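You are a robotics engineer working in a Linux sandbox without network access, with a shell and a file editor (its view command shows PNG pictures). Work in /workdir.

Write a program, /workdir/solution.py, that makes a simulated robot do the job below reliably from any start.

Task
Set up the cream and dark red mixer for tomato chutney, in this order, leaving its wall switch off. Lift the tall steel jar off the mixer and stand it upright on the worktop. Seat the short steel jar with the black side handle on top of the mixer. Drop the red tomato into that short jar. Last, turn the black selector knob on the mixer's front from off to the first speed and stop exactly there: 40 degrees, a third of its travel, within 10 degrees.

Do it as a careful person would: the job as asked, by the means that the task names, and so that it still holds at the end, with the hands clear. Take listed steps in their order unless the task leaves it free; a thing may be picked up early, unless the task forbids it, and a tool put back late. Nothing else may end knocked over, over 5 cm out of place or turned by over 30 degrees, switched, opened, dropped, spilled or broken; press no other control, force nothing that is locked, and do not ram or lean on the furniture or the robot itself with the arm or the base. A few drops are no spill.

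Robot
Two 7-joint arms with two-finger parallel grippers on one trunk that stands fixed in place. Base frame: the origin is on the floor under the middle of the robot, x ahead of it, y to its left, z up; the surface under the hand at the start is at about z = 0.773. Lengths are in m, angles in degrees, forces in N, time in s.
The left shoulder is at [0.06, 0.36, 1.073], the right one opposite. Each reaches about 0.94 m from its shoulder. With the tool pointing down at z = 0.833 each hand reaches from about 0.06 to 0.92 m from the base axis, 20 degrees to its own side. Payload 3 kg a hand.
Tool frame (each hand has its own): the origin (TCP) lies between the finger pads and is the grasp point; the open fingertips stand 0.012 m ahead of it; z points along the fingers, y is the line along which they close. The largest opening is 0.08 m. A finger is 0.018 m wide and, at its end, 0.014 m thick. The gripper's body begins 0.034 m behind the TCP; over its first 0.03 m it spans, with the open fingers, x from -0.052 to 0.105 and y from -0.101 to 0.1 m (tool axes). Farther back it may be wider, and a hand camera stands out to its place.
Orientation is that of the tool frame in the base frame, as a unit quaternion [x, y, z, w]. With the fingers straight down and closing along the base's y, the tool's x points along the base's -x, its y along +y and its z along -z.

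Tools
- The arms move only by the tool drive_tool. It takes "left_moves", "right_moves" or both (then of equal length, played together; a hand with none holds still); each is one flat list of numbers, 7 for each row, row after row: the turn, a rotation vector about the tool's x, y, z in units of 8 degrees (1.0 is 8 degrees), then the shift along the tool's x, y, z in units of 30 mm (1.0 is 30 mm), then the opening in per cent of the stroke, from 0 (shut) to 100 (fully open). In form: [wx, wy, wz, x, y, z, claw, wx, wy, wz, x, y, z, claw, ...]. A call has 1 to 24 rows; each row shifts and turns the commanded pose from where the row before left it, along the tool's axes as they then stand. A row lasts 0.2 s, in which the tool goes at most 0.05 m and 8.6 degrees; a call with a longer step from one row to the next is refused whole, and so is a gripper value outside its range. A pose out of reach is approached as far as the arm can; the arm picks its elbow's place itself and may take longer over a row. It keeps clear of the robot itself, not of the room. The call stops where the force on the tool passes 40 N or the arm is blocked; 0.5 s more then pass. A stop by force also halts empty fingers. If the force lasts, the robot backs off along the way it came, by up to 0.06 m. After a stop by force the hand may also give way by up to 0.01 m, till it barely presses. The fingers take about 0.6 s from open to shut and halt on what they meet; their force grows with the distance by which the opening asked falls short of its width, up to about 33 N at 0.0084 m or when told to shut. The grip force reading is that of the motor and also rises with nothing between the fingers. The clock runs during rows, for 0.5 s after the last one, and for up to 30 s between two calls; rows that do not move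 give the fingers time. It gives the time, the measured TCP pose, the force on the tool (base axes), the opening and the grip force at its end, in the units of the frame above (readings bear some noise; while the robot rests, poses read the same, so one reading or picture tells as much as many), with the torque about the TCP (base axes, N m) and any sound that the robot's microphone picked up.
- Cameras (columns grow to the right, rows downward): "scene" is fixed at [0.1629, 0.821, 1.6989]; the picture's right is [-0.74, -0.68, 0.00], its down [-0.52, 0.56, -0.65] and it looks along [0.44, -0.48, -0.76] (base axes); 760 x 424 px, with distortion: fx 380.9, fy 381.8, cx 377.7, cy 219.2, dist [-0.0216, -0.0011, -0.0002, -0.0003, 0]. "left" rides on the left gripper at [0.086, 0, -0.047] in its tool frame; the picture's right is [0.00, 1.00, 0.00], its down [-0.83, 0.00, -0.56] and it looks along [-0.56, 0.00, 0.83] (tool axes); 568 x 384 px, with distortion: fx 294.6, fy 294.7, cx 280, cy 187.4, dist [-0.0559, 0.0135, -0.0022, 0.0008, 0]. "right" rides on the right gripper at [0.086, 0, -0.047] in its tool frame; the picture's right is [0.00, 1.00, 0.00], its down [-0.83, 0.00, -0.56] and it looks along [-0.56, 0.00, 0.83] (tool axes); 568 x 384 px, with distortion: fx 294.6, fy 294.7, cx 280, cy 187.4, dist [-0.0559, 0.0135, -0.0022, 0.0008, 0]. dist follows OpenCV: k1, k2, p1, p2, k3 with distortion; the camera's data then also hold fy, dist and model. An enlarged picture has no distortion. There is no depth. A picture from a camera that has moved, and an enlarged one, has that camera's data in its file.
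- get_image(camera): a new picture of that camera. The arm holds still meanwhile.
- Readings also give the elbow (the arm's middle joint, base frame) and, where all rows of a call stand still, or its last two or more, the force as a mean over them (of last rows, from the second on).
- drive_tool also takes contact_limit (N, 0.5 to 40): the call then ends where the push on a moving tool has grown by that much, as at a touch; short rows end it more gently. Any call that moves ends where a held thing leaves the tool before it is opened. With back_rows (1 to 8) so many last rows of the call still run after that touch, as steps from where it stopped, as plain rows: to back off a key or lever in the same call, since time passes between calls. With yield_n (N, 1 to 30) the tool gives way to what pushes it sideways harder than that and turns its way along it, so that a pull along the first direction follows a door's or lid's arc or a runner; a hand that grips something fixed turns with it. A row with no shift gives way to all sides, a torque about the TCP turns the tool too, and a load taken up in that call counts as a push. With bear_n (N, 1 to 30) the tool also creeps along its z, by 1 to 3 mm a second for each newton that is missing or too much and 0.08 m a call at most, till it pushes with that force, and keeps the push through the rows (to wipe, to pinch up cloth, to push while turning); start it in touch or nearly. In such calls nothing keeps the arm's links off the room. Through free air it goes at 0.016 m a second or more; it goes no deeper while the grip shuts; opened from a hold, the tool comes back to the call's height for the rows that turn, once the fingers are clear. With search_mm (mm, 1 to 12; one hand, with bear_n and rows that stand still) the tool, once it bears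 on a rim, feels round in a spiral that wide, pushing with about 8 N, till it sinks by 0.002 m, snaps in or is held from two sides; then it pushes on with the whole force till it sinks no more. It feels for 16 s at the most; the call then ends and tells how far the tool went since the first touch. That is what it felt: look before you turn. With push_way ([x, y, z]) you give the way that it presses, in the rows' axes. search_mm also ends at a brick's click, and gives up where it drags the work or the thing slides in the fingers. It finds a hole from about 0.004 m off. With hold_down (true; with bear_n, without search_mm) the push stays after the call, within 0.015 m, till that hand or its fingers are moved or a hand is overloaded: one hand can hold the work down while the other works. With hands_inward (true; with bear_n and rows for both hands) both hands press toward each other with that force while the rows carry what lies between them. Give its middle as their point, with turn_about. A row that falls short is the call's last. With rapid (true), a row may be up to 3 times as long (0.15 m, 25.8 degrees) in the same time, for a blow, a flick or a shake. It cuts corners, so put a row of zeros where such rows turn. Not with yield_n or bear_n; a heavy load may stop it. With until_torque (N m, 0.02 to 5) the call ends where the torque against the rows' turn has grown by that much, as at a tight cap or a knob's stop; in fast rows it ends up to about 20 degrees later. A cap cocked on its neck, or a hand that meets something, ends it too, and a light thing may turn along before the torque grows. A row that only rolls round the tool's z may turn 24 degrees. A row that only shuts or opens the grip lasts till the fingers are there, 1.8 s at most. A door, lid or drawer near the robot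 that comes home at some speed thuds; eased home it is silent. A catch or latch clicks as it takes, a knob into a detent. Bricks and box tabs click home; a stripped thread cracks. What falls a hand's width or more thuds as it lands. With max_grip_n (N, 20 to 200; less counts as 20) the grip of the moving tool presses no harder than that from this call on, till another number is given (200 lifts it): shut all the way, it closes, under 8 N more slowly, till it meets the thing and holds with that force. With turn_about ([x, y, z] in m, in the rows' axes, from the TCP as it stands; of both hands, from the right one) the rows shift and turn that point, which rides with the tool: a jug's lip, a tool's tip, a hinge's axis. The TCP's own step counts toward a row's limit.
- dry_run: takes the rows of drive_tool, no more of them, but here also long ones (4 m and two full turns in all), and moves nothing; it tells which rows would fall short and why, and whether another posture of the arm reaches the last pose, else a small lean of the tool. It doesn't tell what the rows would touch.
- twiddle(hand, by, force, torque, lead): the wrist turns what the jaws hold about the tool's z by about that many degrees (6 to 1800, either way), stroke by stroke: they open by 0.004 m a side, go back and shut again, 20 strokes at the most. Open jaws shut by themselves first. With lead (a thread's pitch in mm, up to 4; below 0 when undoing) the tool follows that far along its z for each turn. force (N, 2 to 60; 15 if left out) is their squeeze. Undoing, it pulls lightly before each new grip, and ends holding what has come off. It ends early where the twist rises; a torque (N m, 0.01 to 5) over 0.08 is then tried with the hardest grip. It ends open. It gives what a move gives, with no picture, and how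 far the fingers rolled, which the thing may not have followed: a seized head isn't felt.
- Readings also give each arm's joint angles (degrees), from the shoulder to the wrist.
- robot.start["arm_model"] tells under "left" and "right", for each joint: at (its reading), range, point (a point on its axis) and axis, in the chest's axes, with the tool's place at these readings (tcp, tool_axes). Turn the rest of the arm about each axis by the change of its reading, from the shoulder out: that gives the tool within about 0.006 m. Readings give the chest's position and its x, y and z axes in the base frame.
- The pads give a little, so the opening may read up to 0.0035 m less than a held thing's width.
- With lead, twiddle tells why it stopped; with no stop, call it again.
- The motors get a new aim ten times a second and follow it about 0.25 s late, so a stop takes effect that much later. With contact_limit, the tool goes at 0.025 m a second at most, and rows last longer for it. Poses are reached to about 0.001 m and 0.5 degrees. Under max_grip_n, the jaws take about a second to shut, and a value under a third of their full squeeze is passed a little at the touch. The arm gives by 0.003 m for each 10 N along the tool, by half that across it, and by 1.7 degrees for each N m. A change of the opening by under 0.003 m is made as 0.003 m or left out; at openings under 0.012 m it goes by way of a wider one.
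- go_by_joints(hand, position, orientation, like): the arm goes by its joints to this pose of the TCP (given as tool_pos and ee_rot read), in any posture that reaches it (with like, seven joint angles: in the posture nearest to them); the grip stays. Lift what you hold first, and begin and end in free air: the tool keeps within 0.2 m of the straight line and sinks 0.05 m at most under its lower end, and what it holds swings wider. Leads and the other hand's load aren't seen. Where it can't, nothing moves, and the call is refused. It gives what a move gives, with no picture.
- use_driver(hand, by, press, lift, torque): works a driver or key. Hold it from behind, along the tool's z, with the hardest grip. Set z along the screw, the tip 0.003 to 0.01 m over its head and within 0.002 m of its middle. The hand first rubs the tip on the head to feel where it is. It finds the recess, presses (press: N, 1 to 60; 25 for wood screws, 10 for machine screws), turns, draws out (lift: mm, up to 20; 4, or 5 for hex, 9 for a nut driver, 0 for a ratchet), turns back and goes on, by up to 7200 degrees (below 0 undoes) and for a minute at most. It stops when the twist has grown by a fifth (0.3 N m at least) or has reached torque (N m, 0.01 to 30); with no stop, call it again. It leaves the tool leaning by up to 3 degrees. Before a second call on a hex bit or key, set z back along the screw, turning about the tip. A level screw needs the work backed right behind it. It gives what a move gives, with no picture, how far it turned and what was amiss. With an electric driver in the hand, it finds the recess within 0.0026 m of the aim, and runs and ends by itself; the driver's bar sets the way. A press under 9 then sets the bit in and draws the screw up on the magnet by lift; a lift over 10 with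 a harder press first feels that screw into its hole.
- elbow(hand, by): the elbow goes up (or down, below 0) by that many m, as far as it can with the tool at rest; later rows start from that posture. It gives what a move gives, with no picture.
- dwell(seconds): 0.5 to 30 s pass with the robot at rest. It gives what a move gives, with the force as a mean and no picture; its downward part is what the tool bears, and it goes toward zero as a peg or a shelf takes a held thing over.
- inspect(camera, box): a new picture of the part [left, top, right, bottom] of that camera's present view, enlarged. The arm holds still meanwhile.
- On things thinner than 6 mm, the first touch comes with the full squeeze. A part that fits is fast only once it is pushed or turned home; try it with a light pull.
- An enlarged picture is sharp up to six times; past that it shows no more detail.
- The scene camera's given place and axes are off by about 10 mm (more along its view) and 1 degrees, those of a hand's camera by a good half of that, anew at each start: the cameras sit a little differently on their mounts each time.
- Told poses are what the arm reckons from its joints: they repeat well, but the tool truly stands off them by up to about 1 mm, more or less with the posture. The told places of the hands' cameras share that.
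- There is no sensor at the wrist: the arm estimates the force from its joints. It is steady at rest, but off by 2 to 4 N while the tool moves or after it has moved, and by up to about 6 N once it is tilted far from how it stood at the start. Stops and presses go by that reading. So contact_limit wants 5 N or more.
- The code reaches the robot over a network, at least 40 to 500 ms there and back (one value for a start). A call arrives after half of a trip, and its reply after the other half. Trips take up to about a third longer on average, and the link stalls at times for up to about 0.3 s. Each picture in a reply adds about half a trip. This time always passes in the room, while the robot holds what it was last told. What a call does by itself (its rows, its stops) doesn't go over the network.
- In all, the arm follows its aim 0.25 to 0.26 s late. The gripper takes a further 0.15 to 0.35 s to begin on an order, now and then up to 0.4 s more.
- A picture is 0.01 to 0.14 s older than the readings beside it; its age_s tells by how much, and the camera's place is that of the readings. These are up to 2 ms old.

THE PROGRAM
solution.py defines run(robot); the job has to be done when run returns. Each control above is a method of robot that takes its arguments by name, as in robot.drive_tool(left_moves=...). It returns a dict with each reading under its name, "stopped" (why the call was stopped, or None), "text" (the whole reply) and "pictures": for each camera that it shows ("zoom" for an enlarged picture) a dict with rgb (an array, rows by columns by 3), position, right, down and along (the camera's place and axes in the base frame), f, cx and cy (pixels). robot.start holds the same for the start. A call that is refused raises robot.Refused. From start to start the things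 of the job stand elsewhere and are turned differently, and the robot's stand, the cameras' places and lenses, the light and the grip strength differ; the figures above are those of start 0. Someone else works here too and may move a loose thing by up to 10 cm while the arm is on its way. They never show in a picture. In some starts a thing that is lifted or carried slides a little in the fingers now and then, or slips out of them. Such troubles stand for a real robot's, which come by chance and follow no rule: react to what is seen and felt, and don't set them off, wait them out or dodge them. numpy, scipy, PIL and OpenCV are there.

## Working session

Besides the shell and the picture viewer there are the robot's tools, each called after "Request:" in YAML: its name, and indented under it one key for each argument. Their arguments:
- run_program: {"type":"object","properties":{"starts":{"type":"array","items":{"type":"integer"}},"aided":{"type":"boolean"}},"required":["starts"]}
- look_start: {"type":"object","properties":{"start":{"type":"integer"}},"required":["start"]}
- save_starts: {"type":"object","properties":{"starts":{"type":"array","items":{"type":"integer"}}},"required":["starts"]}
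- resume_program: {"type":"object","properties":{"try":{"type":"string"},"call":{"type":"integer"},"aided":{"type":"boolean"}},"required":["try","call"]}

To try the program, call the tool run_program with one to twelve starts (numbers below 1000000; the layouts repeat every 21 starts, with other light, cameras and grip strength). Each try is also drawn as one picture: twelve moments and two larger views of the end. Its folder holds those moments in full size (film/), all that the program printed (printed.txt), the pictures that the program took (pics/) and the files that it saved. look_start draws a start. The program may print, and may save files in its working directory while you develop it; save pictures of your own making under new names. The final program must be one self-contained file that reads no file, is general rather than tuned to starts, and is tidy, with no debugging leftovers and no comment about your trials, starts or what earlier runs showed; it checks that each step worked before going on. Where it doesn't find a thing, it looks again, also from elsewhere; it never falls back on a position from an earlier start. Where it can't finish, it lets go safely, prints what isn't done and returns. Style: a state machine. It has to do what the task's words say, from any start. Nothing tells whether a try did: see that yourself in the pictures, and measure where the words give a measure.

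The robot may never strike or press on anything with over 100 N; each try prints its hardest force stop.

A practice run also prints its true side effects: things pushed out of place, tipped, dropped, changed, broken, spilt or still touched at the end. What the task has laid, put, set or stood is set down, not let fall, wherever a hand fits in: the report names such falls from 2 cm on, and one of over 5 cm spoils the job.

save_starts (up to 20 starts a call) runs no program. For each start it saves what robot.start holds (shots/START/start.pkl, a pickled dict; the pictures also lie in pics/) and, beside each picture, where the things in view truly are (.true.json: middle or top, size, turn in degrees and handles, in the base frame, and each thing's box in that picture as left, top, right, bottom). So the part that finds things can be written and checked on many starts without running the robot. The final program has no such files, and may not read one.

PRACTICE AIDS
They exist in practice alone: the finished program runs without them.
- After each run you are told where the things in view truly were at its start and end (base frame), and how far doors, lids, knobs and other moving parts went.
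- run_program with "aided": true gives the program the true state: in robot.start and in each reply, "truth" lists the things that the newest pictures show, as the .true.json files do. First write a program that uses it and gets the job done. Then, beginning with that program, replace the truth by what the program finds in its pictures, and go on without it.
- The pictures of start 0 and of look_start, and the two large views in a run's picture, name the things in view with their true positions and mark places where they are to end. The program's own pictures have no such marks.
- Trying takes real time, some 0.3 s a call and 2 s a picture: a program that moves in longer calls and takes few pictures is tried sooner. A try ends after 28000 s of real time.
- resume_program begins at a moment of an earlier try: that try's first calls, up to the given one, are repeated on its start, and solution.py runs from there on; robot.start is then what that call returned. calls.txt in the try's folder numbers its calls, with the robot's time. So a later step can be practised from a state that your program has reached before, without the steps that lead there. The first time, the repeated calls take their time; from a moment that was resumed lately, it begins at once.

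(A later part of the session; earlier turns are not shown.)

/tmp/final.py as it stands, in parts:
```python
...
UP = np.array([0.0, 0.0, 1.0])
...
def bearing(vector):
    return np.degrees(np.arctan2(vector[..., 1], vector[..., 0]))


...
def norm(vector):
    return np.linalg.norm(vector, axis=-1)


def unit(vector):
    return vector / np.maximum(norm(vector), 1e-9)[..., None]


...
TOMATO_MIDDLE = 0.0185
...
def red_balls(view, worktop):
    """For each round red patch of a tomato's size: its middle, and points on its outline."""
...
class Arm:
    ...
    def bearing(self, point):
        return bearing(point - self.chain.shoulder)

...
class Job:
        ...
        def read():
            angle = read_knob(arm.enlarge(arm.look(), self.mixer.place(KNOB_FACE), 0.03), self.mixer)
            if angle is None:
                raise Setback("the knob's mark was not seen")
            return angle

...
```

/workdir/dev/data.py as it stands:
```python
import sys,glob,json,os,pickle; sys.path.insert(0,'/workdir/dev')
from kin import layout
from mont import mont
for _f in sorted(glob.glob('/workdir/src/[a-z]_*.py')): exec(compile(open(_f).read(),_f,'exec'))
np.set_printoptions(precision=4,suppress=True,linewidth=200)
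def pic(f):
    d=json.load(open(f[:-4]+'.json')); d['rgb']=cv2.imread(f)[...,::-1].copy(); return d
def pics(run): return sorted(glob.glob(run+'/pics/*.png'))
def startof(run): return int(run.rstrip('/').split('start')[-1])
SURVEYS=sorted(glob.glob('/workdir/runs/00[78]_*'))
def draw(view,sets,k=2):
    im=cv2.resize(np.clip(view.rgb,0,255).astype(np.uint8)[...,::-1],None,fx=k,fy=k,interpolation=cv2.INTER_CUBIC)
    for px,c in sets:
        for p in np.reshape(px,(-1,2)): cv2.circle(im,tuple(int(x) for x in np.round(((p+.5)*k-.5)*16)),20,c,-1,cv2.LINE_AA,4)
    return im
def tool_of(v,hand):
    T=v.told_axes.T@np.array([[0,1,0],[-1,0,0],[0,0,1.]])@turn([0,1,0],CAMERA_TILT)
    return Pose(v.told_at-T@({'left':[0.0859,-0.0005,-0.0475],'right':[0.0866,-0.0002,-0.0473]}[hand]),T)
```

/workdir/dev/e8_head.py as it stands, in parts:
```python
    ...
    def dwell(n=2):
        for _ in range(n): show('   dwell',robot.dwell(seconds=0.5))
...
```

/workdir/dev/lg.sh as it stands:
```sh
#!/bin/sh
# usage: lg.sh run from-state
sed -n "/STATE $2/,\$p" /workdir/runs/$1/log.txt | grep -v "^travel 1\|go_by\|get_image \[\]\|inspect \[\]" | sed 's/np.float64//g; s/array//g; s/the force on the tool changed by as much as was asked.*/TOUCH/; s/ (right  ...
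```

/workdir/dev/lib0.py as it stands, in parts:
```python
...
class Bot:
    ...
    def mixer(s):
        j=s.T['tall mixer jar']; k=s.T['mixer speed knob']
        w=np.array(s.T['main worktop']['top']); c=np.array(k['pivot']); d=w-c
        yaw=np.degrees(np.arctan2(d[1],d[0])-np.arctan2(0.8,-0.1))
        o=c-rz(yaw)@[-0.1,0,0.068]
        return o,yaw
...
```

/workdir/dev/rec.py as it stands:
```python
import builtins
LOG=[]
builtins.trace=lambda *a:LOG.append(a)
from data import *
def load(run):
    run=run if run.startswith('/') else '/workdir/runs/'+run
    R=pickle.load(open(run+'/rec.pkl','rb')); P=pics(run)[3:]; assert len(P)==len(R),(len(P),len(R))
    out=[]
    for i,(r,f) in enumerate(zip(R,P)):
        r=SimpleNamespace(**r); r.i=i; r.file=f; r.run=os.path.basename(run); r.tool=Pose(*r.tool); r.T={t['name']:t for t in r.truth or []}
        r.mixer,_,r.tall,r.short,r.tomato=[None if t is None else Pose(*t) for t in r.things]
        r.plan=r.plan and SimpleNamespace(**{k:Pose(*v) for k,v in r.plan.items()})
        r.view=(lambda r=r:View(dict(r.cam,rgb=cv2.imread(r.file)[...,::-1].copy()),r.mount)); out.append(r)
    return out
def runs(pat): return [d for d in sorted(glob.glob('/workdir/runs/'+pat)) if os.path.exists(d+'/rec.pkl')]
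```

```bash
cd /workdir/dev && cat > /tmp/t3.py <<'E'
from rec import *
G=pickle.load(open('/tmp/grips.pkl','rb'))
rows=[]
for g in G:
    R=load(g['run']); good=[s for s in g['sq'] if s[2]>5.5]
    first=[s for s in g['sq'] if s[2]>2.0]
    if not first: continue
    s=first[0] if g['pulse'] or not good else good[0]
    w0=1000*s[0]+s[2]/1.5
    ws=[];girths=[]
    for p in g['ps'][:2]:
        r=R[p]; v=r.view(); mid=r.tomato.origin+TOMATO_MIDDLE*UP
        b=[b for b in red_balls(v,r.mixer.origin[2]) if norm(b[0]-mid)<0.015][0]
        y=r.tool.axes[:,1]; ws.append(1000*np.ptp(b[1]@y)); girths.append((b[0],b[1],v.at))
    t=r.T['ripe tomato']; rel=(bearing(y)-t['yaw'])%180
    g.update(w0=w0,ws=ws,girths=girths,axes=np.array(r.tool.axes),t=t,rel=rel,s=s,top=r.mixer.origin[2])
    rows.append(g)
rows.sort(key=lambda g:(g['t']['tilt']!=22,g['rel']))
for g in rows:
    s=g['s']
    print('%-12s tilt %3d rel %3.0f pitch %2.0f slant %3.0f h %.1f opt %.1f %.1f  w0 %.1f  d %+.1f | %.1f>%.1f/%.1f'%(g['run'],g['t']['tilt'],g['rel'],np.degrees(np.arcsin(-g['axes'][2,2])),np.degrees(np.arcsin(g['axes'][2,1])),1000*(g['pos'][2]-g['top']),*g['ws'],g['w0'],g['w0']-g['ws'][1],1000*s[0],1000*s[1],s[2]),'PULSE'*g['pulse'])
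pickle.dump(rows,open('/tmp/grips2.pkl','wb'))
E
PYTHONPATH=.:$PYTHONPATH python /tmp/t3.py
```

```text
051_start90  tilt  22 rel   9 pitch 90 slant  -0 h 18.7 opt 52.9 52.5  w0 54.0  d +1.5 | 46.5>48.3/11.2 
047_start48  tilt  22 rel   9 pitch 90 slant  -0 h 22.4 opt 53.6 52.9  w0 52.3  d -0.6 | 46.0>48.2/9.5 
045_start16  tilt  22 rel  11 pitch 60 slant   0 h 21.5 opt 53.8 53.6  w0 51.3  d -2.4 | 46.0>48.2/7.9 
047_start49  tilt  22 rel  12 pitch 80 slant  -0 h 20.7 opt 54.2 53.6  w0 52.1  d -1.4 | 47.0>48.3/7.7 
046_start0   tilt  22 rel  13 pitch 60 slant   0 h 21.3 opt 54.3 54.2  w0 51.1  d -3.1 | 45.0>48.0/9.2 
051_start82  tilt  22 rel  14 pitch 80 slant   0 h 18.7 opt 53.0 53.9  w0 52.0  d -1.9 | 47.9>49.2/6.2 
045_start19  tilt  22 rel  14 pitch 80 slant   0 h 19.4 opt 53.2 53.6  w0 51.7  d -1.9 | 45.0>47.8/10.1 
047_start55  tilt  22 rel  19 pitch 60 slant  -0 h 20.3 opt 54.3 53.8  w0 53.3  d -0.5 | 50.0>49.3/4.9 PULSE
051_start83  tilt  22 rel  23 pitch 80 slant   0 h 20.5 opt 55.1 55.0  w0 50.6  d -4.4 | 49.0>49.6/2.4 PULSE
047_start49  tilt  22 rel  24 pitch 80 slant  -0 h 20.6 opt 53.6 53.2  w0 54.4  d +1.2 | 45.0>47.4/14.1 
051_start87  tilt  22 rel  30 pitch 60 slant  -0 h 19.7 opt 55.1 55.3  w0 52.4  d -2.9 | 49.3>49.4/4.6 PULSE
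046_start10  tilt  22 rel  36 pitch 60 slant   0 h 21.8 opt 55.3 55.1  w0 54.4  d -0.7 | 48.0>49.2/9.6 
047_start57  tilt  22 rel  40 pitch 90 slant  -0 h 21.9 opt 54.0 53.9  w0 53.9  d +0.0 | 47.0>49.3/10.4 
047_start51  tilt  22 rel  41 pitch 60 slant  -0 h 20.4 opt 55.5 55.4  w0 55.8  d +0.4 | 48.0>50.0/11.7 
051_start93  tilt  22 rel  41 pitch 60 slant  -0 h 19.9 opt 54.3 54.6  w0 54.5  d -0.0 | 48.6>50.2/8.9 
051_start89  tilt  22 rel  52 pitch 60 slant  -0 h 19.5 opt 56.2 55.8  w0 56.1  d +0.3 | 49.8>52.2/9.5 
046_start20  tilt  22 rel  53 pitch 80 slant  -0 h 18.6 opt 56.3 55.6  w0 57.1  d +1.5 | 49.0>51.5/12.1 
048_start62  tilt  22 rel  53 pitch 80 slant  -0 h 19.1 opt 56.2 55.1  w0 60.2  d +5.1 | 47.6>49.8/18.9 
047_start46  tilt  22 rel  71 pitch 70 slant   0 h 21.7 opt 55.5 55.8  w0 56.7  d +1.0 | 54.0>52.7/4.1 PULSE
048_start46  tilt  22 rel  71 pitch 70 slant   0 h 21.2 opt 56.2 55.7  w0 58.5  d +2.7 | 48.2>50.5/15.4 
051_start91  tilt  22 rel  84 pitch 80 slant   0 h 19.9 opt 54.6 54.4  w0 54.3  d -0.2 | 48.4>50.0/8.8 
047_start50  tilt  22 rel  91 pitch 60 slant   0 h 21.2 opt 54.8 54.3  w0 52.1  d -2.2 | 47.0>48.8/7.7 
051_start92  tilt  22 rel  91 pitch 60 slant  -0 h 19.5 opt 54.7 54.5  w0 52.5  d -2.0 | 48.5>49.9/6.0 
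051_start81  tilt  22 rel  94 pitch 60 slant   0 h 19.7 opt 53.2 53.1  w0 52.3  d -0.8 | 47.0>49.0/7.9 
046_start18  tilt  22 rel  94 pitch 60 slant  -0 h 21.0 opt 53.0 52.7  w0 51.6  d -1.1 | 47.0>48.9/6.9 
048_start60  tilt  22 rel  94 pitch 60 slant   0 h 20.2 opt 53.9 53.8  w0 54.0  d +0.3 | 46.3>48.1/11.6 
048_start73  tilt  22 rel  96 pitch 60 slant   0 h 21.5 opt 54.2 53.2  w0 52.6  d -0.6 | 45.7>48.2/10.3 
051_start88  tilt  22 rel 101 pitch 70 slant  -0 h 18.2 opt 52.5 52.1  w0 54.0  d +1.9 | 46.1>48.3/11.8 
046_start1   tilt  22 rel 113 pitch 70 slant  -0 h 22.1 opt 51.8 51.8  w0 53.0  d +1.2 | 45.0>47.0/12.0 
048_start64  tilt  22 rel 113 pitch 70 slant   0 h 21.7 opt 52.1 51.3  w0 54.7  d +3.4 | 43.8>46.3/16.4 
047_start59  tilt  22 rel 120 pitch 70 slant  -0 h 22.1 opt 51.3 51.4  w0 52.3  d +0.9 | 45.0>46.8/11.0 
048_start77  tilt  22 rel 136 pitch 60 slant  -0 h 20.3 opt 52.1 51.3  w0 52.5  d +1.2 | 43.8>46.1/13.1 
045_start14  tilt  22 rel 136 pitch 60 slant  -0 h 20.1 opt 52.1 51.7  w0 49.8  d -1.9 | 43.0>44.7/10.2 
047_start53  tilt  22 rel 141 pitch 80 slant   0 h 20.2 opt 52.3 52.7  w0 51.4  d -1.3 | 45.0>47.1/9.6 
048_start53  tilt  22 rel 141 pitch 80 slant   0 h 20.2 opt 52.6 52.3  w0 51.5  d -0.7 | 44.8>47.1/10.1 
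045_start11  tilt  22 rel 141 pitch 80 slant   0 h 20.2 opt 52.6 52.3  w0 52.1  d -0.2 | 45.0>46.7/10.6 
047_start47  tilt  22 rel 142 pitch 90 slant  -0 h 22.5 opt 52.9 52.5  w0 52.5  d +0.1 | 45.0>47.5/11.3 
047_start45  tilt  22 rel 146 pitch 60 slant  -0 h 20.5 opt 53.3 52.6  w0 53.6  d +1.0 | 45.0>47.7/12.9 
048_start65  tilt  22 rel 148 pitch 60 slant  -0 h 20.7 opt 52.0 52.6  w0 54.7  d +2.1 | 45.1>47.7/14.4 
046_start2   tilt  22 rel 148 pitch 60 slant  -0 h 20.6 opt 52.2 51.7  w0 51.3  d -0.4 | 46.0>47.6/8.0 
051_start80  tilt  22 rel 150 pitch 60 slant  -0 h 19.2 opt 53.6 52.9  w0 51.7  d -1.2 | 46.9>49.0/7.2 
048_start63  tilt  22 rel 163 pitch 70 slant  -0 h 22.5 opt 52.2 51.9  w0 53.9  d +1.9 | 44.4>48.3/14.2 
048_start61  tilt  22 rel 164 pitch 80 slant   0 h 20.2 opt 53.2 52.7  w0 54.1  d +1.4 | 45.2>48.4/13.3 
047_start54  tilt  22 rel 174 pitch 80 slant   0 h 19.4 opt 53.0 52.2  w0 52.7  d +0.5 | 46.0>48.8/10.0 
048_start75  tilt  22 rel 174 pitch 80 slant   0 h 19.8 opt 53.2 52.1  w0 50.8  d -1.3 | 44.6>47.1/9.3 
047_start45  tilt  22 rel 180 pitch 60 slant   0 h 20.5 opt 54.4 54.2  w0 53.0  d -1.2 | 47.0>49.2/9.0 
051_start88  tilt  81 rel   0 pitch 70 slant  -0 h 19.1 opt 55.7 55.3  w0 64.2  d +8.9 | 49.3>44.8/22.4 PULSE
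047_start54  tilt 166 rel  28 pitch 90 slant   0 h 23.5 opt 53.2 53.3  w0 52.7  d -0.6 | 46.0>48.4/10.1 
051_start88  tilt  81 rel  31 pitch 90 slant   0 h 22.6 opt 50.4 52.1  w0 53.4  d +1.2 | 41.7>44.5/17.5 
051_start88  tilt  81 rel  62 pitch 60 slant   0 h 20.3 opt 53.6 53.2  w0 69.3  d +16.1 | 47.2>45.6/33.2 PULSE
047_start46  tilt  38 rel  75 pitch 70 slant   0 h 22.3 opt 53.4 53.8  w0 54.1  d +0.3 | 47.0>48.7/10.7 
051_start83  tilt 138 rel 140 pitch 70 slant   0 h 22.6 opt 51.8 53.3  w0 51.4  d -1.9 | 40.4>42.8/16.5 
```

```bash
cd /workdir/dev && cat > /tmp/t4.py <<'E'
from rec import *
G=[g for g in pickle.load(open('/tmp/grips2.pkl','rb')) if not (g['run'] in('051_start88','051_start83') and g['t']['tilt']!=22) and g['s'][0]<0.0535]
def band(g,k,half,off=0):
    mid,pts,at=g['girths'][k]; y=g['axes'][:,1]; u=unit(np.cross(y,mid-at))
    pts=np.concatenate([a+(b-a)*np.linspace(0,1,20)[:,None] for a,b in zip(pts,np.roll(pts,1,0))])
    m=np.abs((pts-mid)@u-off)<half
    return 1000*np.ptp(pts[m]@y)
F=np.array([g['s'][2] for g in G]); A=1000*np.array([g['s'][0] for g in G]); W=1000*np.array([g['s'][1] for g in G]); H=1000*np.array([g['pos'][2]-g['top'] for g in G])
new=np.array([g['run'][:3] in('048','051') for g in G])
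for k in (0,1):
  for off in (-0.006,0,0.006):
    for half in (0.001,0.004,0.008,0.012,0.05):
        o=np.array([band(g,k,half,off) for g in G])
        X=np.c_[np.ones(len(G)),o-o.mean(),A-46,H-20,new]; c=np.linalg.lstsq(X,F,rcond=None)[0]
        w10=W+(F-10)/4.5
        print(k,off,half,'mean %.1f'%o.mean(),c.round(2),'sd %.2f'%np.std(F-X@c),' w10-o sd %.2f'%np.std(w10-o),'w10 sd %.2f'%w10.std())
E
PYTHONPATH=.:$PYTHONPATH python /tmp/t4.py
```

```text
0 -0.006 0.001 mean 52.7 [10.    0.98 -1.35  0.22  1.4 ] sd 2.53  w10-o sd 1.03 w10 sd 1.40
0 -0.006 0.004 mean 53.4 [10.23  1.44 -1.68  0.18  1.26] sd 2.41  w10-o sd 0.91 w10 sd 1.40
0 -0.006 0.008 mean 53.6 [10.26  1.47 -1.74  0.14  1.29] sd 2.39  w10-o sd 0.95 w10 sd 1.40
0 -0.006 0.012 mean 53.6 [10.26  1.46 -1.73  0.14  1.29] sd 2.40  w10-o sd 0.95 w10 sd 1.40
0 -0.006 0.05 mean 53.6 [10.27  1.48 -1.74  0.14  1.29] sd 2.40  w10-o sd 0.95 w10 sd 1.40
0 0 0.001 mean 53.5 [10.24  1.51 -1.75  0.18  1.31] sd 2.38  w10-o sd 0.95 w10 sd 1.40
0 0 0.004 mean 53.6 [10.24  1.47 -1.73  0.16  1.32] sd 2.40  w10-o sd 0.96 w10 sd 1.40
0 0 0.008 mean 53.6 [10.26  1.48 -1.74  0.15  1.3 ] sd 2.40  w10-o sd 0.95 w10 sd 1.40
0 0 0.012 mean 53.6 [10.27  1.48 -1.74  0.14  1.29] sd 2.40  w10-o sd 0.95 w10 sd 1.40
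0 0 0.05 mean 53.6 [10.27  1.48 -1.74  0.14  1.29] sd 2.40  w10-o sd 0.95 w10 sd 1.40
0 0.006 0.001 mean 52.7 [10.26  1.31 -1.62  0.14  1.19] sd 2.46  w10-o sd 1.10 w10 sd 1.40
0 0.006 0.004 mean 53.4 [10.24  1.47 -1.72  0.18  1.28] sd 2.42  w10-o sd 1.01 w10 sd 1.40
0 0.006 0.008 mean 53.6 [10.23  1.49 -1.74  0.18  1.31] sd 2.39  w10-o sd 0.96 w10 sd 1.40
0 0.006 0.012 mean 53.6 [10.25  1.48 -1.74  0.15  1.31] sd 2.40  w10-o sd 0.95 w10 sd 1.40
0 0.006 0.05 mean 53.6 [10.27  1.48 -1.74  0.14  1.29] sd 2.40  w10-o sd 0.95 w10 sd 1.40
1 -0.006 0.001 mean 52.3 [10.05  0.92 -1.36  0.13  1.4 ] sd 2.55  w10-o sd 1.06 w10 sd 1.40
1 -0.006 0.004 mean 53.0 [10.21  1.31 -1.68  0.08  1.42] sd 2.48  w10-o sd 0.98 w10 sd 1.40
1 -0.006 0.008 mean 53.3 [10.25  1.35 -1.73  0.09  1.38] sd 2.49  w10-o sd 0.98 w10 sd 1.40
1 -0.006 0.012 mean 53.4 [10.25  1.31 -1.69  0.08  1.35] sd 2.51  w10-o sd 1.00 w10 sd 1.40
1 -0.006 0.05 mean 53.4 [10.25  1.31 -1.7   0.08  1.35] sd 2.51  w10-o sd 1.00 w10 sd 1.40
1 0 0.001 mean 53.2 [10.25  1.33 -1.71  0.09  1.35] sd 2.49  w10-o sd 1.00 w10 sd 1.40
1 0 0.004 mean 53.3 [10.24  1.31 -1.7   0.09  1.37] sd 2.50  w10-o sd 1.00 w10 sd 1.40
1 0 0.008 mean 53.4 [10.25  1.31 -1.7   0.08  1.35] sd 2.51  w10-o sd 1.00 w10 sd 1.40
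1 0 0.012 mean 53.4 [10.25  1.31 -1.7   0.08  1.35] sd 2.51  w10-o sd 1.00 w10 sd 1.40
1 0 0.05 mean 53.4 [10.25  1.31 -1.7   0.08  1.35] sd 2.51  w10-o sd 1.00 w10 sd 1.40
1 0.006 0.001 mean 52.3 [10.2   0.69 -1.29  0.04  1.12] sd 2.61  w10-o sd 1.27 w10 sd 1.40
1 0.006 0.004 mean 53.0 [10.28  1.07 -1.55  0.04  1.19] sd 2.55  w10-o sd 1.11 w10 sd 1.40
1 0.006 0.008 mean 53.3 [10.24  1.29 -1.68  0.09  1.34] sd 2.51  w10-o sd 1.01 w10 sd 1.40
1 0.006 0.012 mean 53.4 [10.25  1.31 -1.7   0.08  1.35] sd 2.51  w10-o sd 1.00 w10 sd 1.40
1 0.006 0.05 mean 53.4 [10.25  1.31 -1.7   0.08  1.35] sd 2.51  w10-o sd 1.00 w10 sd 1.40
```

```bash
cd /workdir/dev && cat >> /tmp/t4.py <<'E'
import re
full=[];free=[]
for g in G:
    L=open('/workdir/runs/'+g['run']+'/log.txt').read()
    x=np.array([[float(a),float(b)] for a,b in re.findall(r' w ([\d.]+) g ([\d.]+)',L)])
    full.append(np.median(x[(x[:,0]>.015)&(x[:,0]<.04)&(x[:,1]>20),1])); free.append(1000*np.mean(x[abs(x[:,0]-.072)<.002,0])-72)
full=np.array(full);free=np.array(free); o=np.array([np.mean(g['ws']) for g in G])
print('==')
for g,a,b,c,d,e in sorted(zip([g['run'] for g in G],full,free,F,W-A,o-A),key=lambda r:r[1]): print(g,'full %.1f free %.2f F %.1f gap %.1f k %.1f depth %.1f'%(a,b,c,d,c/d,e))
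X=np.c_[np.ones(len(G)),o-A-7.5,full-full.mean(),free,o-o.mean()]; c=np.linalg.lstsq(X,F,rcond=None)[0]; print(c.round(2),np.std(F-X@c),full.mean())
E
PYTHONPATH=.:$PYTHONPATH python /tmp/t4.py | sed -n '/==/,$p'
```

```text
==
048_start75 full 27.9 free -0.10 F 9.3 gap 2.5 k 3.7 depth 8.0
046_start20 full 29.0 free -0.17 F 12.1 gap 2.5 k 4.8 depth 6.9
047_start51 full 29.1 free 0.03 F 11.7 gap 2.0 k 5.8 depth 7.4
047_start57 full 29.9 free -0.38 F 10.4 gap 2.3 k 4.5 depth 6.9
048_start63 full 30.0 free 0.10 F 14.2 gap 3.9 k 3.6 depth 7.7
047_start54 full 30.1 free -0.12 F 10.0 gap 2.8 k 3.6 depth 6.6
047_start54 full 30.1 free -0.12 F 10.1 gap 2.4 k 4.2 depth 7.3
051_start92 full 31.1 free 0.00 F 6.0 gap 1.4 k 4.3 depth 6.1
046_start18 full 31.8 free -0.56 F 6.9 gap 1.9 k 3.6 depth 5.9
048_start65 full 32.9 free -0.20 F 14.4 gap 2.6 k 5.5 depth 7.2
046_start0 full 33.1 free -0.44 F 9.2 gap 3.0 k 3.1 depth 9.2
048_start60 full 34.0 free 0.00 F 11.6 gap 1.8 k 6.4 depth 7.5
048_start77 full 34.0 free -0.30 F 13.1 gap 2.3 k 5.7 depth 7.9
045_start11 full 34.1 free -0.26 F 10.6 gap 1.7 k 6.2 depth 7.4
047_start48 full 34.2 free -0.34 F 9.5 gap 2.2 k 4.3 depth 7.3
045_start19 full 34.9 free -0.13 F 10.1 gap 2.8 k 3.6 depth 8.4
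048_start73 full 35.1 free -0.30 F 10.3 gap 2.5 k 4.1 depth 8.0
051_start80 full 35.2 free 0.00 F 7.2 gap 2.1 k 3.4 depth 6.4
051_start89 full 35.9 free -0.30 F 9.5 gap 2.4 k 4.0 depth 6.2
047_start50 full 36.8 free -0.37 F 7.7 gap 1.8 k 4.3 depth 7.6
046_start10 full 36.9 free -0.63 F 9.6 gap 1.2 k 8.0 depth 7.2
045_start16 full 37.0 free -0.16 F 7.9 gap 2.2 k 3.6 depth 7.7
048_start61 full 37.0 free 0.00 F 13.3 gap 3.2 k 4.2 depth 7.7
051_start82 full 37.0 free -0.30 F 6.2 gap 1.3 k 4.8 depth 5.5
051_start87 full 37.1 free -0.20 F 4.6 gap 0.1 k 46.0 depth 5.9
051_start81 full 37.8 free -0.20 F 7.9 gap 2.0 k 4.0 depth 6.1
046_start1 full 37.8 free -0.44 F 12.0 gap 2.0 k 6.0 depth 6.8
048_start64 full 38.1 free -0.20 F 16.4 gap 2.5 k 6.6 depth 7.9
047_start49 full 38.8 free -0.33 F 7.7 gap 1.3 k 5.9 depth 6.9
047_start49 full 38.8 free -0.33 F 14.1 gap 2.4 k 5.9 depth 8.4
051_start93 full 39.0 free 0.10 F 8.9 gap 1.6 k 5.6 depth 5.8
047_start47 full 39.7 free -0.38 F 11.3 gap 2.5 k 4.5 depth 7.7
048_start62 full 40.9 free -0.30 F 18.9 gap 2.2 k 8.6 depth 8.1
047_start55 full 41.0 free -0.38 F 4.9 gap -0.7 k -7.0 depth 4.0
051_start88 full 41.0 free -0.27 F 11.8 gap 2.2 k 5.4 depth 6.2
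051_start83 full 41.8 free 0.00 F 2.4 gap 0.6 k 4.0 depth 6.1
045_start14 full 42.0 free -0.38 F 10.2 gap 1.7 k 6.0 depth 8.9
051_start90 full 42.1 free 0.10 F 11.2 gap 1.8 k 6.2 depth 6.2
047_start59 full 42.8 free -0.38 F 11.0 gap 1.8 k 6.1 depth 6.3
048_start46 full 42.8 free -0.37 F 15.4 gap 2.3 k 6.7 depth 7.7
051_start91 full 42.8 free 0.00 F 8.8 gap 1.6 k 5.5 depth 6.1
048_start53 full 43.0 free -0.20 F 10.1 gap 2.3 k 4.4 depth 7.6
047_start46 full 43.0 free -0.38 F 10.7 gap 1.7 k 6.3 depth 6.6
047_start53 full 43.0 free -0.33 F 9.6 gap 2.1 k 4.6 depth 7.5
046_start2 full 43.1 free -0.54 F 8.0 gap 1.6 k 5.0 depth 6.0
047_start45 full 44.9 free -0.12 F 12.9 gap 2.7 k 4.8 depth 8.0
047_start45 full 44.9 free -0.12 F 9.0 gap 2.2 k 4.1 depth 7.3
[11.17  1.77  0.05  0.94 -0.25] 2.5013174741621014 37.09361702127659
```

```bash
cd /workdir && cat runs/051_start97/printed.txt; dev/lg.sh 051_start97 take_tall_jar 75 210 | grep -v "^ring\|^plans"
```

```text
Setback in take_tall_jar: a move was stopped
Setback in stand_tall_jar: a move was stopped
Setback in survey: nothing was found to stand the tall jar on the worktop
Setback in survey: nothing was found to stand the tall jar on the worktop
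Setback in survey: nothing was found to stand the tall jar on the worktop
Setback in survey: nothing was found to stand the tall jar on the worktop
Not done: stand the tall jar on the worktop
Not done: seat the short jar on the mixer
Not done: drop the tomato into the short jar
Not done: turn the knob to the first speed
STATE take_tall_jar
plan stand the tall jar on the worktop 1440 -1.2071 7.3577 2.4947 9.4592 [('grip', (75.0), (-111.0)), ('place', (75.0), (-130.0))]
  drive r t 47.5 [0.8081, -0.3757, 1.206] F [-0.5, 0.6, -1.3] w 0.06 g 0.0 q [0, 29, 0, 62, -5, 75, -158] 
  drive r t 51.8 [0.8075, -0.3756, 1.149] F [0.2, -1.5, 0.7] w 0.06 g 0.0 q [0, 28, 0, 73, -6, 66, -157] 
  drive r t 53.7 [0.8079, -0.375, 1.1491] F [0.6, -0.9, 0.6] w 0.0334 g 32.5 q [0, 28, 0, 73, -6, 66, -157] 
  drive r t 55.6 [0.8076, -0.3751, 1.2007] F [-0.8, -1.1, -0.8] w 0.0 g 25.9 q [0, 29, 0, 63, -6, 74, -158] ['stopped in row 7: the held thing left the tool; the commanded pose is now the measured one']
SETBACK a move was stopped
STATE recover
  drive r t 57.2 [0.8075, -0.3751, 1.201] F [-0.9, -0.8, -0.5] w 0.0599 g 0.0 q [0, 29, 0, 63, -6, 74, -158] 
  drive r t 59.1 [0.8074, -0.3752, 1.2305] F [-1.1, -1.0, -0.4] w 0.0599 g 0.1 q [0, 31, 1, 55, -6, 80, -158] 
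  drive r t 60.3 [0.8073, -0.3749, 1.2712] F [-0.3, -1.0, -0.6] w 0.0599 g 0.1 q [0, 40, 1, 33, -6, 92, -159] 
STATE inspect_mixer
  drive r t 62.5 [0.8083, -0.3751, 1.2711] F [0.2, -1.5, -0.1] w 0.0798 g 0.1 q [0, 42, 1, 31, -6, 94, -159] 
  pic 16 get_image [('tall mixer jar', [0.83, -0.374, 1.029], -1.0, 0, None, [0.943, 1.114]), ('small mixer jar', [0.512, -0.166, 0.836], 175.0, 0, None, [0.783, 0.889]), ('ripe tomato', [0.439, -0.302, 0.801],
  pic 17 get_image [('tall mixer jar', [0.83, -0.374, 1.029], -1.0, 0, None, [0.943, 1.114]), ('small mixer jar', [0.512, -0.166, 0.836], 175.0, 0, None, [0.783, 0.889]), ('ripe tomato', [0.439, -0.302, 0.801],
on mixer [ 0.8061 -0.3738  0.9431] [False, False, False, False] None
STATE survey
survey [False, False, False, False] [(([-0.0028,  0.0011,  0.16  ]), (-1.3475077076045965)), (([-0.2776,  0.2014,  0.    ]), (178.0)), (([-0.3721,  0.0658,  0.    ]), (0.0))]
STATE take_tall_jar
plan stand the tall jar on the worktop 1440 -1.2672 6.332 1.2797 8.3622 [('grip', (75.0), (-91.0)), ('place', (75.0), (-110.0))]
  drive r t 102.0 [0.8065, -0.374, 1.2064] F [-0.5, -0.4, -0.2] w 0.0599 g 0.1 q [-1, 28, 0, 64, 0, 73, -180] 
  drive r t 106.4 [0.8061, -0.3736, 1.1492] F [-0.2, -0.4, 0.5] w 0.0599 g 0.0 q [-2, 26, 1, 74, 0, 64, -180] 
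  drive r t 108.3 [0.8061, -0.3736, 1.1492] F [-0.2, -0.4, 0.5] w 0.0334 g 32.6 q [-2, 26, 1, 74, 0, 64, -180] 
  drive r t 110.5 [0.8066, -0.3738, 1.2057] F [0.8, -0.2, -6.6] w 0.0334 g 32.6 q [-2, 28, 1, 64, -1, 73, -180] 
STATE stand_tall_jar
  drive r t 112.3 [0.7305, -0.3954, 1.2051] F [-0.2, -0.9, -1.5] w 0.0 g 25.8 q [-3, 11, 0, 89, 0, 65, -178] ['stopped in row 7: the held thing left the tool; the commanded pose is now the measured one']
SETBACK a move was stopped
STATE recover
  drive r t 113.9 [0.7301, -0.3952, 1.205] F [-1.0, -1.4, -0.8] w 0.0604 g 0.1 q [-3, 11, 0, 89, -1, 65, -178] 
  drive r t 115.9 [0.7311, -0.3955, 1.2349] F [-0.6, -0.6, -1.5] w 0.0604 g 0.0 q [-3, 11, 1, 84, -1, 69, -178] 
  drive r t 117.1 [0.7302, -0.3952, 1.285] F [-0.7, -0.7, -0.8] w 0.0604 g 0.1 q [-4, 13, 1, 74, -1, 78, -178] 
STATE inspect_mixer
  drive r t 118.4 [0.7303, -0.3954, 1.2847] F [-0.7, -1.0, -0.3] w 0.08 g 0.1 q [-4, 13, 1, 74, -1, 78, -178] 
  pic 24 get_image [('tall mixer jar', [0.883, -0.361, 1.012], -15.0, 57, None, [0.877, 1.148]), ('small mixer jar', [0.512, -0.166, 0.836], 175.0, 0, None, [0.783, 0.889]), ('ripe tomato', [0.439, -0.302, 0.80
  pic 25 get_image [('tall mixer jar', [0.883, -0.361, 1.012], -15.0, 57, None, [0.877, 1.148]), ('small mixer jar', [0.512, -0.166, 0.836], 175.0, 0, None, [0.783, 0.889]), ('ripe tomato', [0.439, -0.302, 0.80
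standing 0.1457 [-0.0045  0.0025  0.0078  1.2251  1.8232]
on mixer None [False, False, False, False] None
STATE survey
survey [False, False, False, False] [None, (([-0.2775,  0.2015,  0.    ]), (176.0)), (([-0.3721,  0.0658,  0.    ]), (0.0))]
SETBACK nothing was found to stand the tall jar on the worktop
STATE recover
STATE inspect_mixer
  pic 32 get_image [('tall mixer jar', [0.883, -0.361, 1.012], -15.0, 57, None, [0.877, 1.148]), ('small mixer jar', [0.512, -0.166, 0.836], 175.0, 0, None, [0.783, 0.889]), ('ripe tomato', [0.439, -0.302, 0.80
  pic 33 get_image [('tall mixer jar', [0.883, -0.361, 1.012], -15.0, 57, None, [0.877, 1.148]), ('small mixer jar', [0.512, -0.166, 0.836], 175.0, 0, None, [0.783, 0.889]), ('ripe tomato', [0.439, -0.302, 0.80
standing 0.1465 [-0.0042  0.0037  0.0121  1.3868  2.9405]
on mixer None [False, False, False, False] None
STATE survey
survey [False, False, False, False] [None, (([-0.2779,  0.2015,  0.    ]), (176.0)), (([-0.3722,  0.066 ,  0.    ]), (0.0))]
SETBACK nothing was found to stand the tall jar on the worktop
STATE recover
STATE inspect_mixer
  pic 40 get_image [('tall mixer jar', [0.883, -0.361, 1.012], -15.0, 57, None, [0.877, 1.148]), ('small mixer jar', [0.512, -0.166, 0.836], 175.0, 0, None, [0.783, 0.889]), ('ripe tomato', [0.439, -0.302, 0.80
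  pic 41 get_image [('tall mixer jar', [0.883, -0.361, 1.012], -15.0, 57, None, [0.877, 1.148]), ('small mixer jar', [0.512, -0.166, 0.836], 175.0, 0, None, [0.783, 0.889]), ('ripe tomato', [0.439, -0.302, 0.80
```

View /workdir/runs/051_start97/film.png

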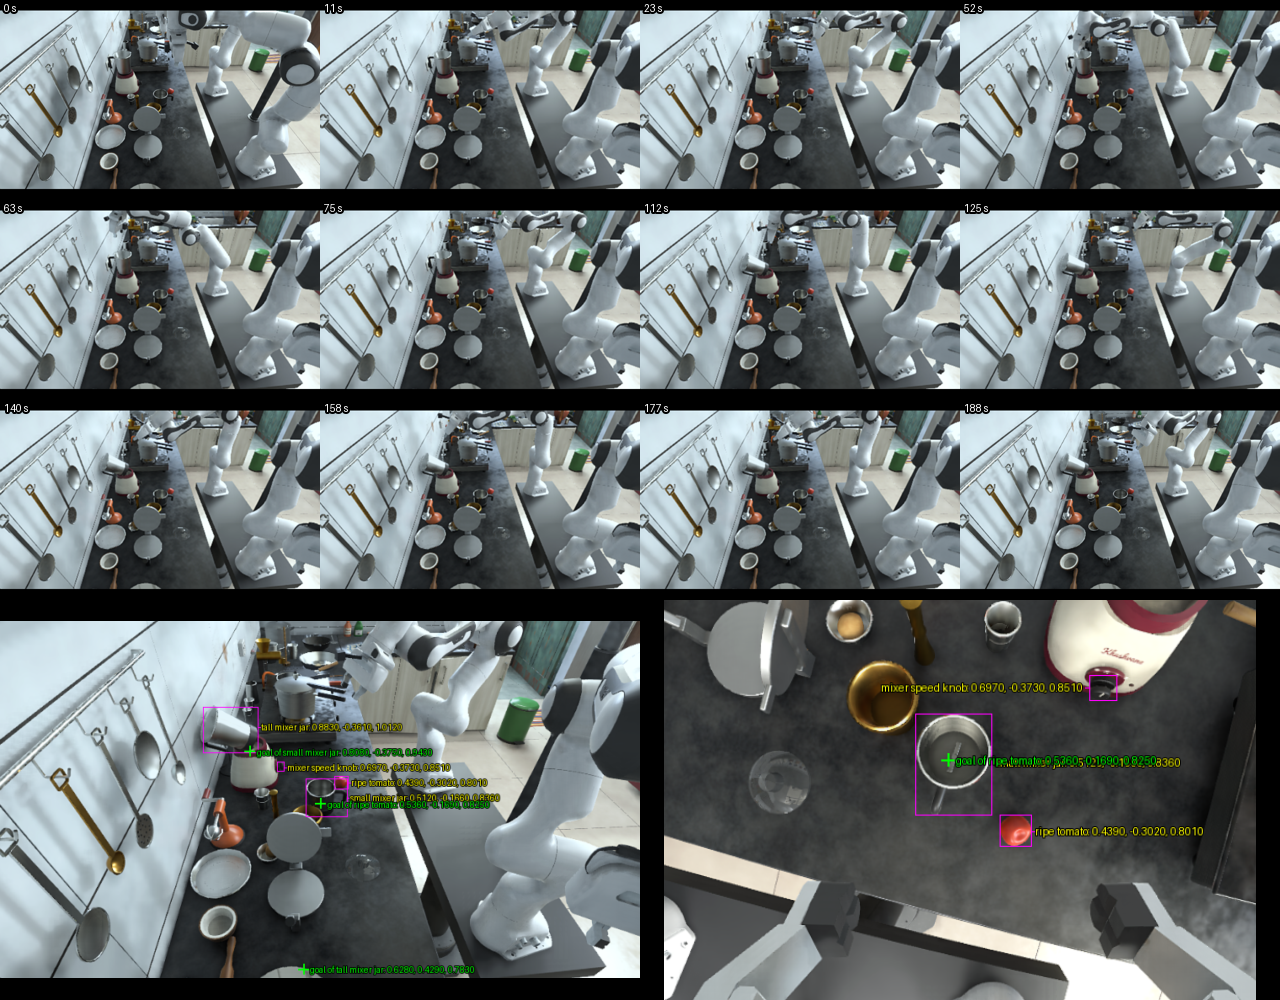

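```bash
cd /workdir && n=0; for d in runs/0[2345]*; do [ -f $d/log.txt ] || continue; grep -q "STATE take_tall" $d/log.txt && n=$((n+1)); awk -v d=$(basename $d) '/^STATE/{s=$2} /thud|left the tool|load was lost/{ if (s ~ /jar/) {sub(/ q \[[^]]*\]/,""); print d, s, substr($0,1,125)}}' $d/log.txt; done; echo $n runs; grep -n "LID_\|TALL_\|COLLAR" src/c_mixer.py src/d_things.py src/e_room.py | head -20
```

```text
045_start10 stand_tall_jar   drive r t 55.2 [0.703, -0.247, 1.1899] F [-0.1, 0.5, -0.6] w 0.0 g 28.0 ['stopped in row 7 (right hand): the held thing lef
048_start79 take_tall_jar   drive r t 62.7 [0.8697, -0.362, 1.1797] F [3.0, 0.5, -1.5] w 0.0 g 25.3 ['stopped in row 6 (right hand): the held thing lef
051_start97 take_tall_jar   drive r t 55.6 [0.8076, -0.3751, 1.2007] F [-0.8, -1.1, -0.8] w 0.0 g 25.9 ['stopped in row 7 (right hand): the held thing 
051_start97 stand_tall_jar   drive r t 112.3 [0.7305, -0.3954, 1.2051] F [-0.2, -0.9, -1.5] w 0.0 g 25.8 ['stopped in row 7 (right hand): the held thing
74 runs
src/c_mixer.py:8:COLLAR_TOP = 0.182
src/c_mixer.py:11:COLLAR_FOOT, PLINTH_TOP = Ring(0.0679, 0.1595), Ring(0.1011, 0.0321)
src/c_mixer.py:18:    collar, collar_way = circle(*COLLAR_FOOT)
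src/d_things.py:6:SHORT_RIM, TALL_RIM = Ring(0.055, 0.105), Ring(0.0675, 0.169)
src/d_things.py:11:LID_DOME = 0.189
src/d_things.py:45:    return find_ring(views, ring, mixer.raised(COLLAR_TOP), (0.07, 0.07))
src/e_room.py:59:MIXER_SHAPE = [(0.0, 0.104, 0.05), (0.0, 0.094, 0.11), (0.0, 0.083, 0.16), (0.0, 0.068, COLLAR_TOP)]
src/e_room.py:61:TALL_SHAPE = [(0.0, 0.071, 0.19), (0.0, 0.018, 0.213), (0.095, 0.025, 0.165)]
```

```bash
cd /workdir && for d in runs/0[345]*; do [ -f $d/log.txt ] || continue; grep -q "tall jar down" $d/log.txt || continue; echo "$(basename $d) $(grep 'tall jar down' $d/log.txt | awk '{printf "%.1f ", 1000*$4}') | $(grep -m1 '^held .*moved' $d/log.txt | sed 's/.*\] \([0-9.]*\) [-0-9.]* moved/\1/') | $(awk '/^STATE/{s=$2} /thud|left the tool|load was lost/{printf "%s ", s}' $d/log.txt | cut -c1-40)"; done | cut -c1-100
```

```text
031_start0 1.4  | 4.2205 [ 0.0075 -0.008  -0.0349] | take_tomato 
031_start2 2.1  | 3.5814 [ 0.0049  0.006  -0.0184] | take_tomato 
031_start3 1.1  | 5.9524 [ 0.0015 -0.007  -0.0045] | take_tomato take_tomato 
031_start5 1.8  | 6.2544 [-0.001  -0.0075 -0.0032] | 
031_start6 1.5  | 2.1095 [-0.0063  0.0055 -0.0015] | 
031_start7 2.0  | 2.3624 [-0.0032  0.0037 -0.0064] | drop_tomato take_tomato drop_tomato take
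031_start8 0.6  | 3.2927 [ 0.0052  0.0064 -0.0183] | take_tomato take_tomato take_tomato take
031_start9 194.3 1.5  | 3.5286 [-0.0016 -0.0054  0.0003] | take_tomato take_tomato take_tomato 
033_start10 1.1  | 5.3609 [-0.0034  0.0053 -0.01  ] | take_tomato 
033_start11 1.1  | 4.9148 [-0.0007  0.0073 -0.0013] | take_tomato take_tomato take_tomato 
033_start12 1.6  | 3.5066 [-0.0016 -0.0059 -0.003 ] | 
033_start13 1.4  | 3.5972 [ 0.0023 -0.0057  0.0003] | take_tomato 
033_start14 0.9  | 3.9198 [ 0.0024 -0.0051 -0.0096] | 
033_start16 0.2  | 2.7037 [-0.0059 -0.0043 -0.0055] | 
033_start17 2.4  | 3.7858 [ 0.0001  0.0055 -0.0065] | take_tomato take_tomato take_tomato 
033_start9 1.8  | 5.4959 [ 0.0024 -0.0087 -0.0037] | take_tomato 
045_start11 1.2  | 3.2483 [-0.0013  0.0059 -0.0006] | 
045_start14 0.3  | 3.4885 [-0.003  -0.006  -0.0039] | 
045_start16 1.1  | 2.5168 [-0.0021 -0.0055 -0.0023] | 
045_start18 1.2  | 3.923 [-0.0003 -0.0049 -0.0095] | 
045_start19 1.2  | 3.2643 [-0.001  -0.0045 -0.0041] | 
046_start0 1.6  | 3.13 [ 0.0001 -0.0051 -0.0027] | 
046_start1 0.7  | 3.1822 [ 0.0008 -0.0062 -0.004 ] | 
046_start10 1.3  | 2.8867 [-0.0044  0.005  -0.0043] | 
046_start18 1.8  | 3.5465 [-0.0006 -0.006  -0.0013] | 
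046_start2 0.7  | 4.2725 [ 0.0052  0.0066 -0.0025] | 
046_start20 1.8  | 3.2607 [-0.001   0.0046 -0.0045] | 
047_start45 1.0  | 3.4965 [-0.0022 -0.004  -0.0022] | take_tomato 
047_start46 1.4  | 3.723 [-0.0015 -0.0052 -0.0024] | take_tomato take_tomato 
047_start47 0.7  | 5.0149 [ 0.0022 -0.0077 -0.0017] | 
047_start48 1.2  | 3.4552 [ 0.0017 -0.0058 -0.0031] | 
047_start49 0.8  | 2.7329 [-0.0027  0.0056 -0.0059] | take_tomato 
047_start50 1.1  | 5.5013 [ 0.0014 -0.0061 -0.0049] | 
047_start51 2.1  | 4.0068 [ 0.001  -0.0055 -0.0038] | 
047_start53 0.8  | 3.1963 [-0.0008  0.0052 -0.0009] | 
047_start54 1.4  | 2.6969 [-0.0023 -0.0051 -0.0034] | take_tomato 
047_start55 1.1  | 4.7399 [ 0.0009  0.0074 -0.0046] | take_tomato 
047_start57 1.7  | 2.7288 [ 0.0021 -0.0058 -0.0012] | 
047_start59 2.3  | 3.9776 [-0.0011  0.007  -0.0053] | 
048_start46 1.9  | 3.9211 [-0.0018 -0.0056 -0.0026] | drop_tomato 
048_start53 0.7  | 3.0665 [-0.0008  0.0057 -0.0023] | 
048_start60 1.8  | 2.8086 [-0.0046 -0.0058 -0.0046] | 
048_start61 1.3  | 3.1215 [-0.0007 -0.0048 -0.0012] | 
048_start62 1.9  | 3.2154 [-0.0019  0.0053 -0.0035] | 
048_start63 1.1  | 4.894 [ 0.0001 -0.0079 -0.0031] | 
048_start64 0.2  | 3.2263 [ 0.0019 -0.0062 -0.0026] | 
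048_start65 2.4  | 3.6086 [-0.0015  0.0054 -0.0022] | 
048_start73 1.7  | 3.6257 [-0.0045  0.0055 -0.0045] | 
048_start75 1.9  | 2.4932 [-0.0042 -0.0054 -0.0023] | 
048_start77 1.2  | 3.8275 [ 0.0002 -0.0059 -0.0015] | 
049_start46 2.4  |  | 
050_start79 1.1  | 2.9514 [-0.0025 -0.0056 -0.0032] | 
051_start80 0.2  | 5.8964 [ 0.0049 -0.0108 -0.0063] | 
051_start81 1.0  | 3.125 [-0.0045 -0.0053 -0.0019] | 
051_start82 0.9  | 3.4109 [-0.0029 -0.0053 -0.0019] | 
051_start83 2.0  | 3.8322 [-0.0004  0.0063 -0.0055] | take_tomato drop_tomato 
051_start87 0.9  | 3.1701 [-0.0022 -0.0049 -0.004 ] | take_tomato 
051_start88 0.6  | 3.5158 [ 0.0001 -0.0054 -0.0024] | drop_tomato take_tomato take_tomato take
051_start89 1.8  | 6.1869 [ 0.0026 -0.0086 -0.0036] | 
051_start90 1.4  | 3.8535 [-0.0005 -0.0072 -0.0009] | 
051_start91 1.0  | 3.0757 [-0.0012  0.0061 -0.0026] | 
051_start92 2.1  | 3.9558 [-0.0031  0.0056 -0.0056] | 
051_start93 1.3  | 2.6237 [-0.0044 -0.0058 -0.0035] | 
```

```bash
cd /workdir && grep -n "53.7 s\|55.6 s\|108.3 s\|110.5 s\|112.3 s" runs/051_start97/calls.txt; ls runs/051_start97/film; cat > solution.py <<'E'
import numpy as np
def run(robot):
    def show(r):
        print(r.get("time"), r.get("right_width"), r.get("right_force"), [(t["name"], t["centre"], t["tilt"]) for t in r.get("truth") or [] if "tall" in t["name"]])
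    show(robot.start)
    for i in range(4):
        show(robot.get_image(camera="scene"))
    show(robot.get_image(camera="right"))
    show(robot.dwell(seconds=2))
    show(robot.get_image(camera="scene"))
E
```

```text
32:32 53.7 s drive_tool
33:33 55.6 s drive_tool
57:57 108.3 s drive_tool
58:58 110.5 s drive_tool
59:59 112.3 s drive_tool
00_0s.png
01_11s.png
02_23s.png
03_52s.png
04_63s.png
05_75s.png
06_112s.png
07_125s.png
08_140s.png
09_158s.png
10_177s.png
11_188s.png
```

Request:
resume_program:
  try: "051_start97"
  call: 59
  aided: true

```text
start 97: the program ran to its end; ended at 116 s after 7 calls; force stops 0; side effects: wet jar tipped; wet jar was dropped, not set down; picture: runs/055_start97/film.png
truly, at the start (base frame, m): tall mixer jar middle [0.833, -0.376, 1.029], turned -1.0 degrees; main worktop top [0.628, 0.429, 0.783], turned -1.0 degrees; small mixer jar middle [0.512, -0.166, 0.836], turned 175.0 degrees; mixer jar seat top [0.808, -0.375, 0.943], turned -1.0 degrees; ripe tomato middle [0.439, -0.302, 0.801], turned 110.0 degrees; mixer speed knob middle [0.697, -0.373, 0.851], turned to 0.0 degrees (shut 0.0, open 120.0); tall mixer jar lid middle [0.808, -0.375, 1.135], turned -1.0 degrees; puri press lid middle [0.637, 0.102, 0.907], turned to 110.0 degrees (shut 0.0, open 110.0); pressure cooker lid middle [0.543, -0.715, 1.079], turned 149.0 degrees
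truly, at the end (base frame, m): tall mixer jar middle [0.883, -0.361, 1.012], turned -15.0 degrees; main worktop top [0.628, 0.429, 0.783], turned -1.0 degrees; small mixer jar middle [0.512, -0.166, 0.836], turned 175.0 degrees; mixer jar seat top [0.808, -0.375, 0.943], turned -1.0 degrees; ripe tomato middle [0.439, -0.302, 0.801], turned 110.0 degrees; mixer speed knob middle [0.697, -0.373, 0.851], turned to 0.0 degrees (shut 0.0, open 120.0); tall mixer jar lid middle [0.953, -0.33, 1.09], turned -15.0 degrees; mixer grinder middle [0.808, -0.375, 0.874], turned -91.0 degrees; pressure cooker lid middle [0.543, -0.715, 1.079], turned 149.0 degrees; peppercorn cup middle [0.764, -0.194, 0.821], turned 4.0 degrees; pressure cooker middle [0.553, -0.722, 0.981], turned 149.0 degrees
truly, parts that move: mixer speed knob turns from 0 (shut) to 120 (open) degrees: 0 at the start, 0 to 0 on the way, 0 at the end; puri press lid turns from 0 (shut) to 110 (open) degrees: 110 at the start, 110 to 110 on the way, 110 at the end; mixer wall switch turns from -11 (shut) to 11 (open) degrees: -11 at the start, -11 to -11 on the way, -11 at the end; coconut scraper crank turns from 0 (shut) to 360 (open) degrees: -0.4 at the start, -0.4 to -0.4 on the way, -0.4 at the end
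112.3 0.0 [-0.2, -0.9, -1.5] [('tall mixer jar', [0.883, -0.361, 1.013], 57), ('tall mixer jar lid', [0.953, -0.33, 1.09], 57)]
None None None [('tall mixer jar', [0.883, -0.361, 1.012], 57), ('tall mixer jar lid', [0.953, -0.33, 1.09], 57)]
None None None [('tall mixer jar', [0.883, -0.361, 1.012], 57), ('tall mixer jar lid', [0.953, -0.33, 1.09], 57)]
None None None [('tall mixer jar', [0.883, -0.361, 1.012], 57), ('tall mixer jar lid', [0.953, -0.33, 1.09], 57)]
None None None [('tall mixer jar', [0.883, -0.361, 1.012], 57), ('tall mixer jar lid', [0.953, -0.33, 1.09], 57)]
None None None [('tall mixer jar', [0.883, -0.361, 1.012], 57), ('tall mixer jar lid', [0.953, -0.33, 1.09], 57)]
115.6 0.0 [-0.8, -1.1, -0.8] [('tall mixer jar', [0.883, -0.361, 1.012], 57), ('tall mixer jar lid', [0.953, -0.33, 1.09], 57)]
None None None [('tall mixer jar', [0.883, -0.361, 1.012], 57), ('tall mixer jar lid', [0.953, -0.33, 1.09], 57)]
```

```bash
cd /workdir && cat runs/055_start97/printed.txt; ls runs/055_start97/pics | grep png
```

```text
112.3 0.0 [-0.2, -0.9, -1.5] [('tall mixer jar', [0.883, -0.361, 1.013], 57), ('tall mixer jar lid', [0.953, -0.33, 1.09], 57)]
None None None [('tall mixer jar', [0.883, -0.361, 1.012], 57), ('tall mixer jar lid', [0.953, -0.33, 1.09], 57)]
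None None None [('tall mixer jar', [0.883, -0.361, 1.012], 57), ('tall mixer jar lid', [0.953, -0.33, 1.09], 57)]
None None None [('tall mixer jar', [0.883, -0.361, 1.012], 57), ('tall mixer jar lid', [0.953, -0.33, 1.09], 57)]
None None None [('tall mixer jar', [0.883, -0.361, 1.012], 57), ('tall mixer jar lid', [0.953, -0.33, 1.09], 57)]
None None None [('tall mixer jar', [0.883, -0.361, 1.012], 57), ('tall mixer jar lid', [0.953, -0.33, 1.09], 57)]
115.6 0.0 [-0.8, -1.1, -0.8] [('tall mixer jar', [0.883, -0.361, 1.012], 57), ('tall mixer jar lid', [0.953, -0.33, 1.09], 57)]
None None None [('tall mixer jar', [0.883, -0.361, 1.012], 57), ('tall mixer jar lid', [0.953, -0.33, 1.09], 57)]
074_scene.png
075_scene.png
076_scene.png
077_scene.png
078_right.png
080_scene.png
```

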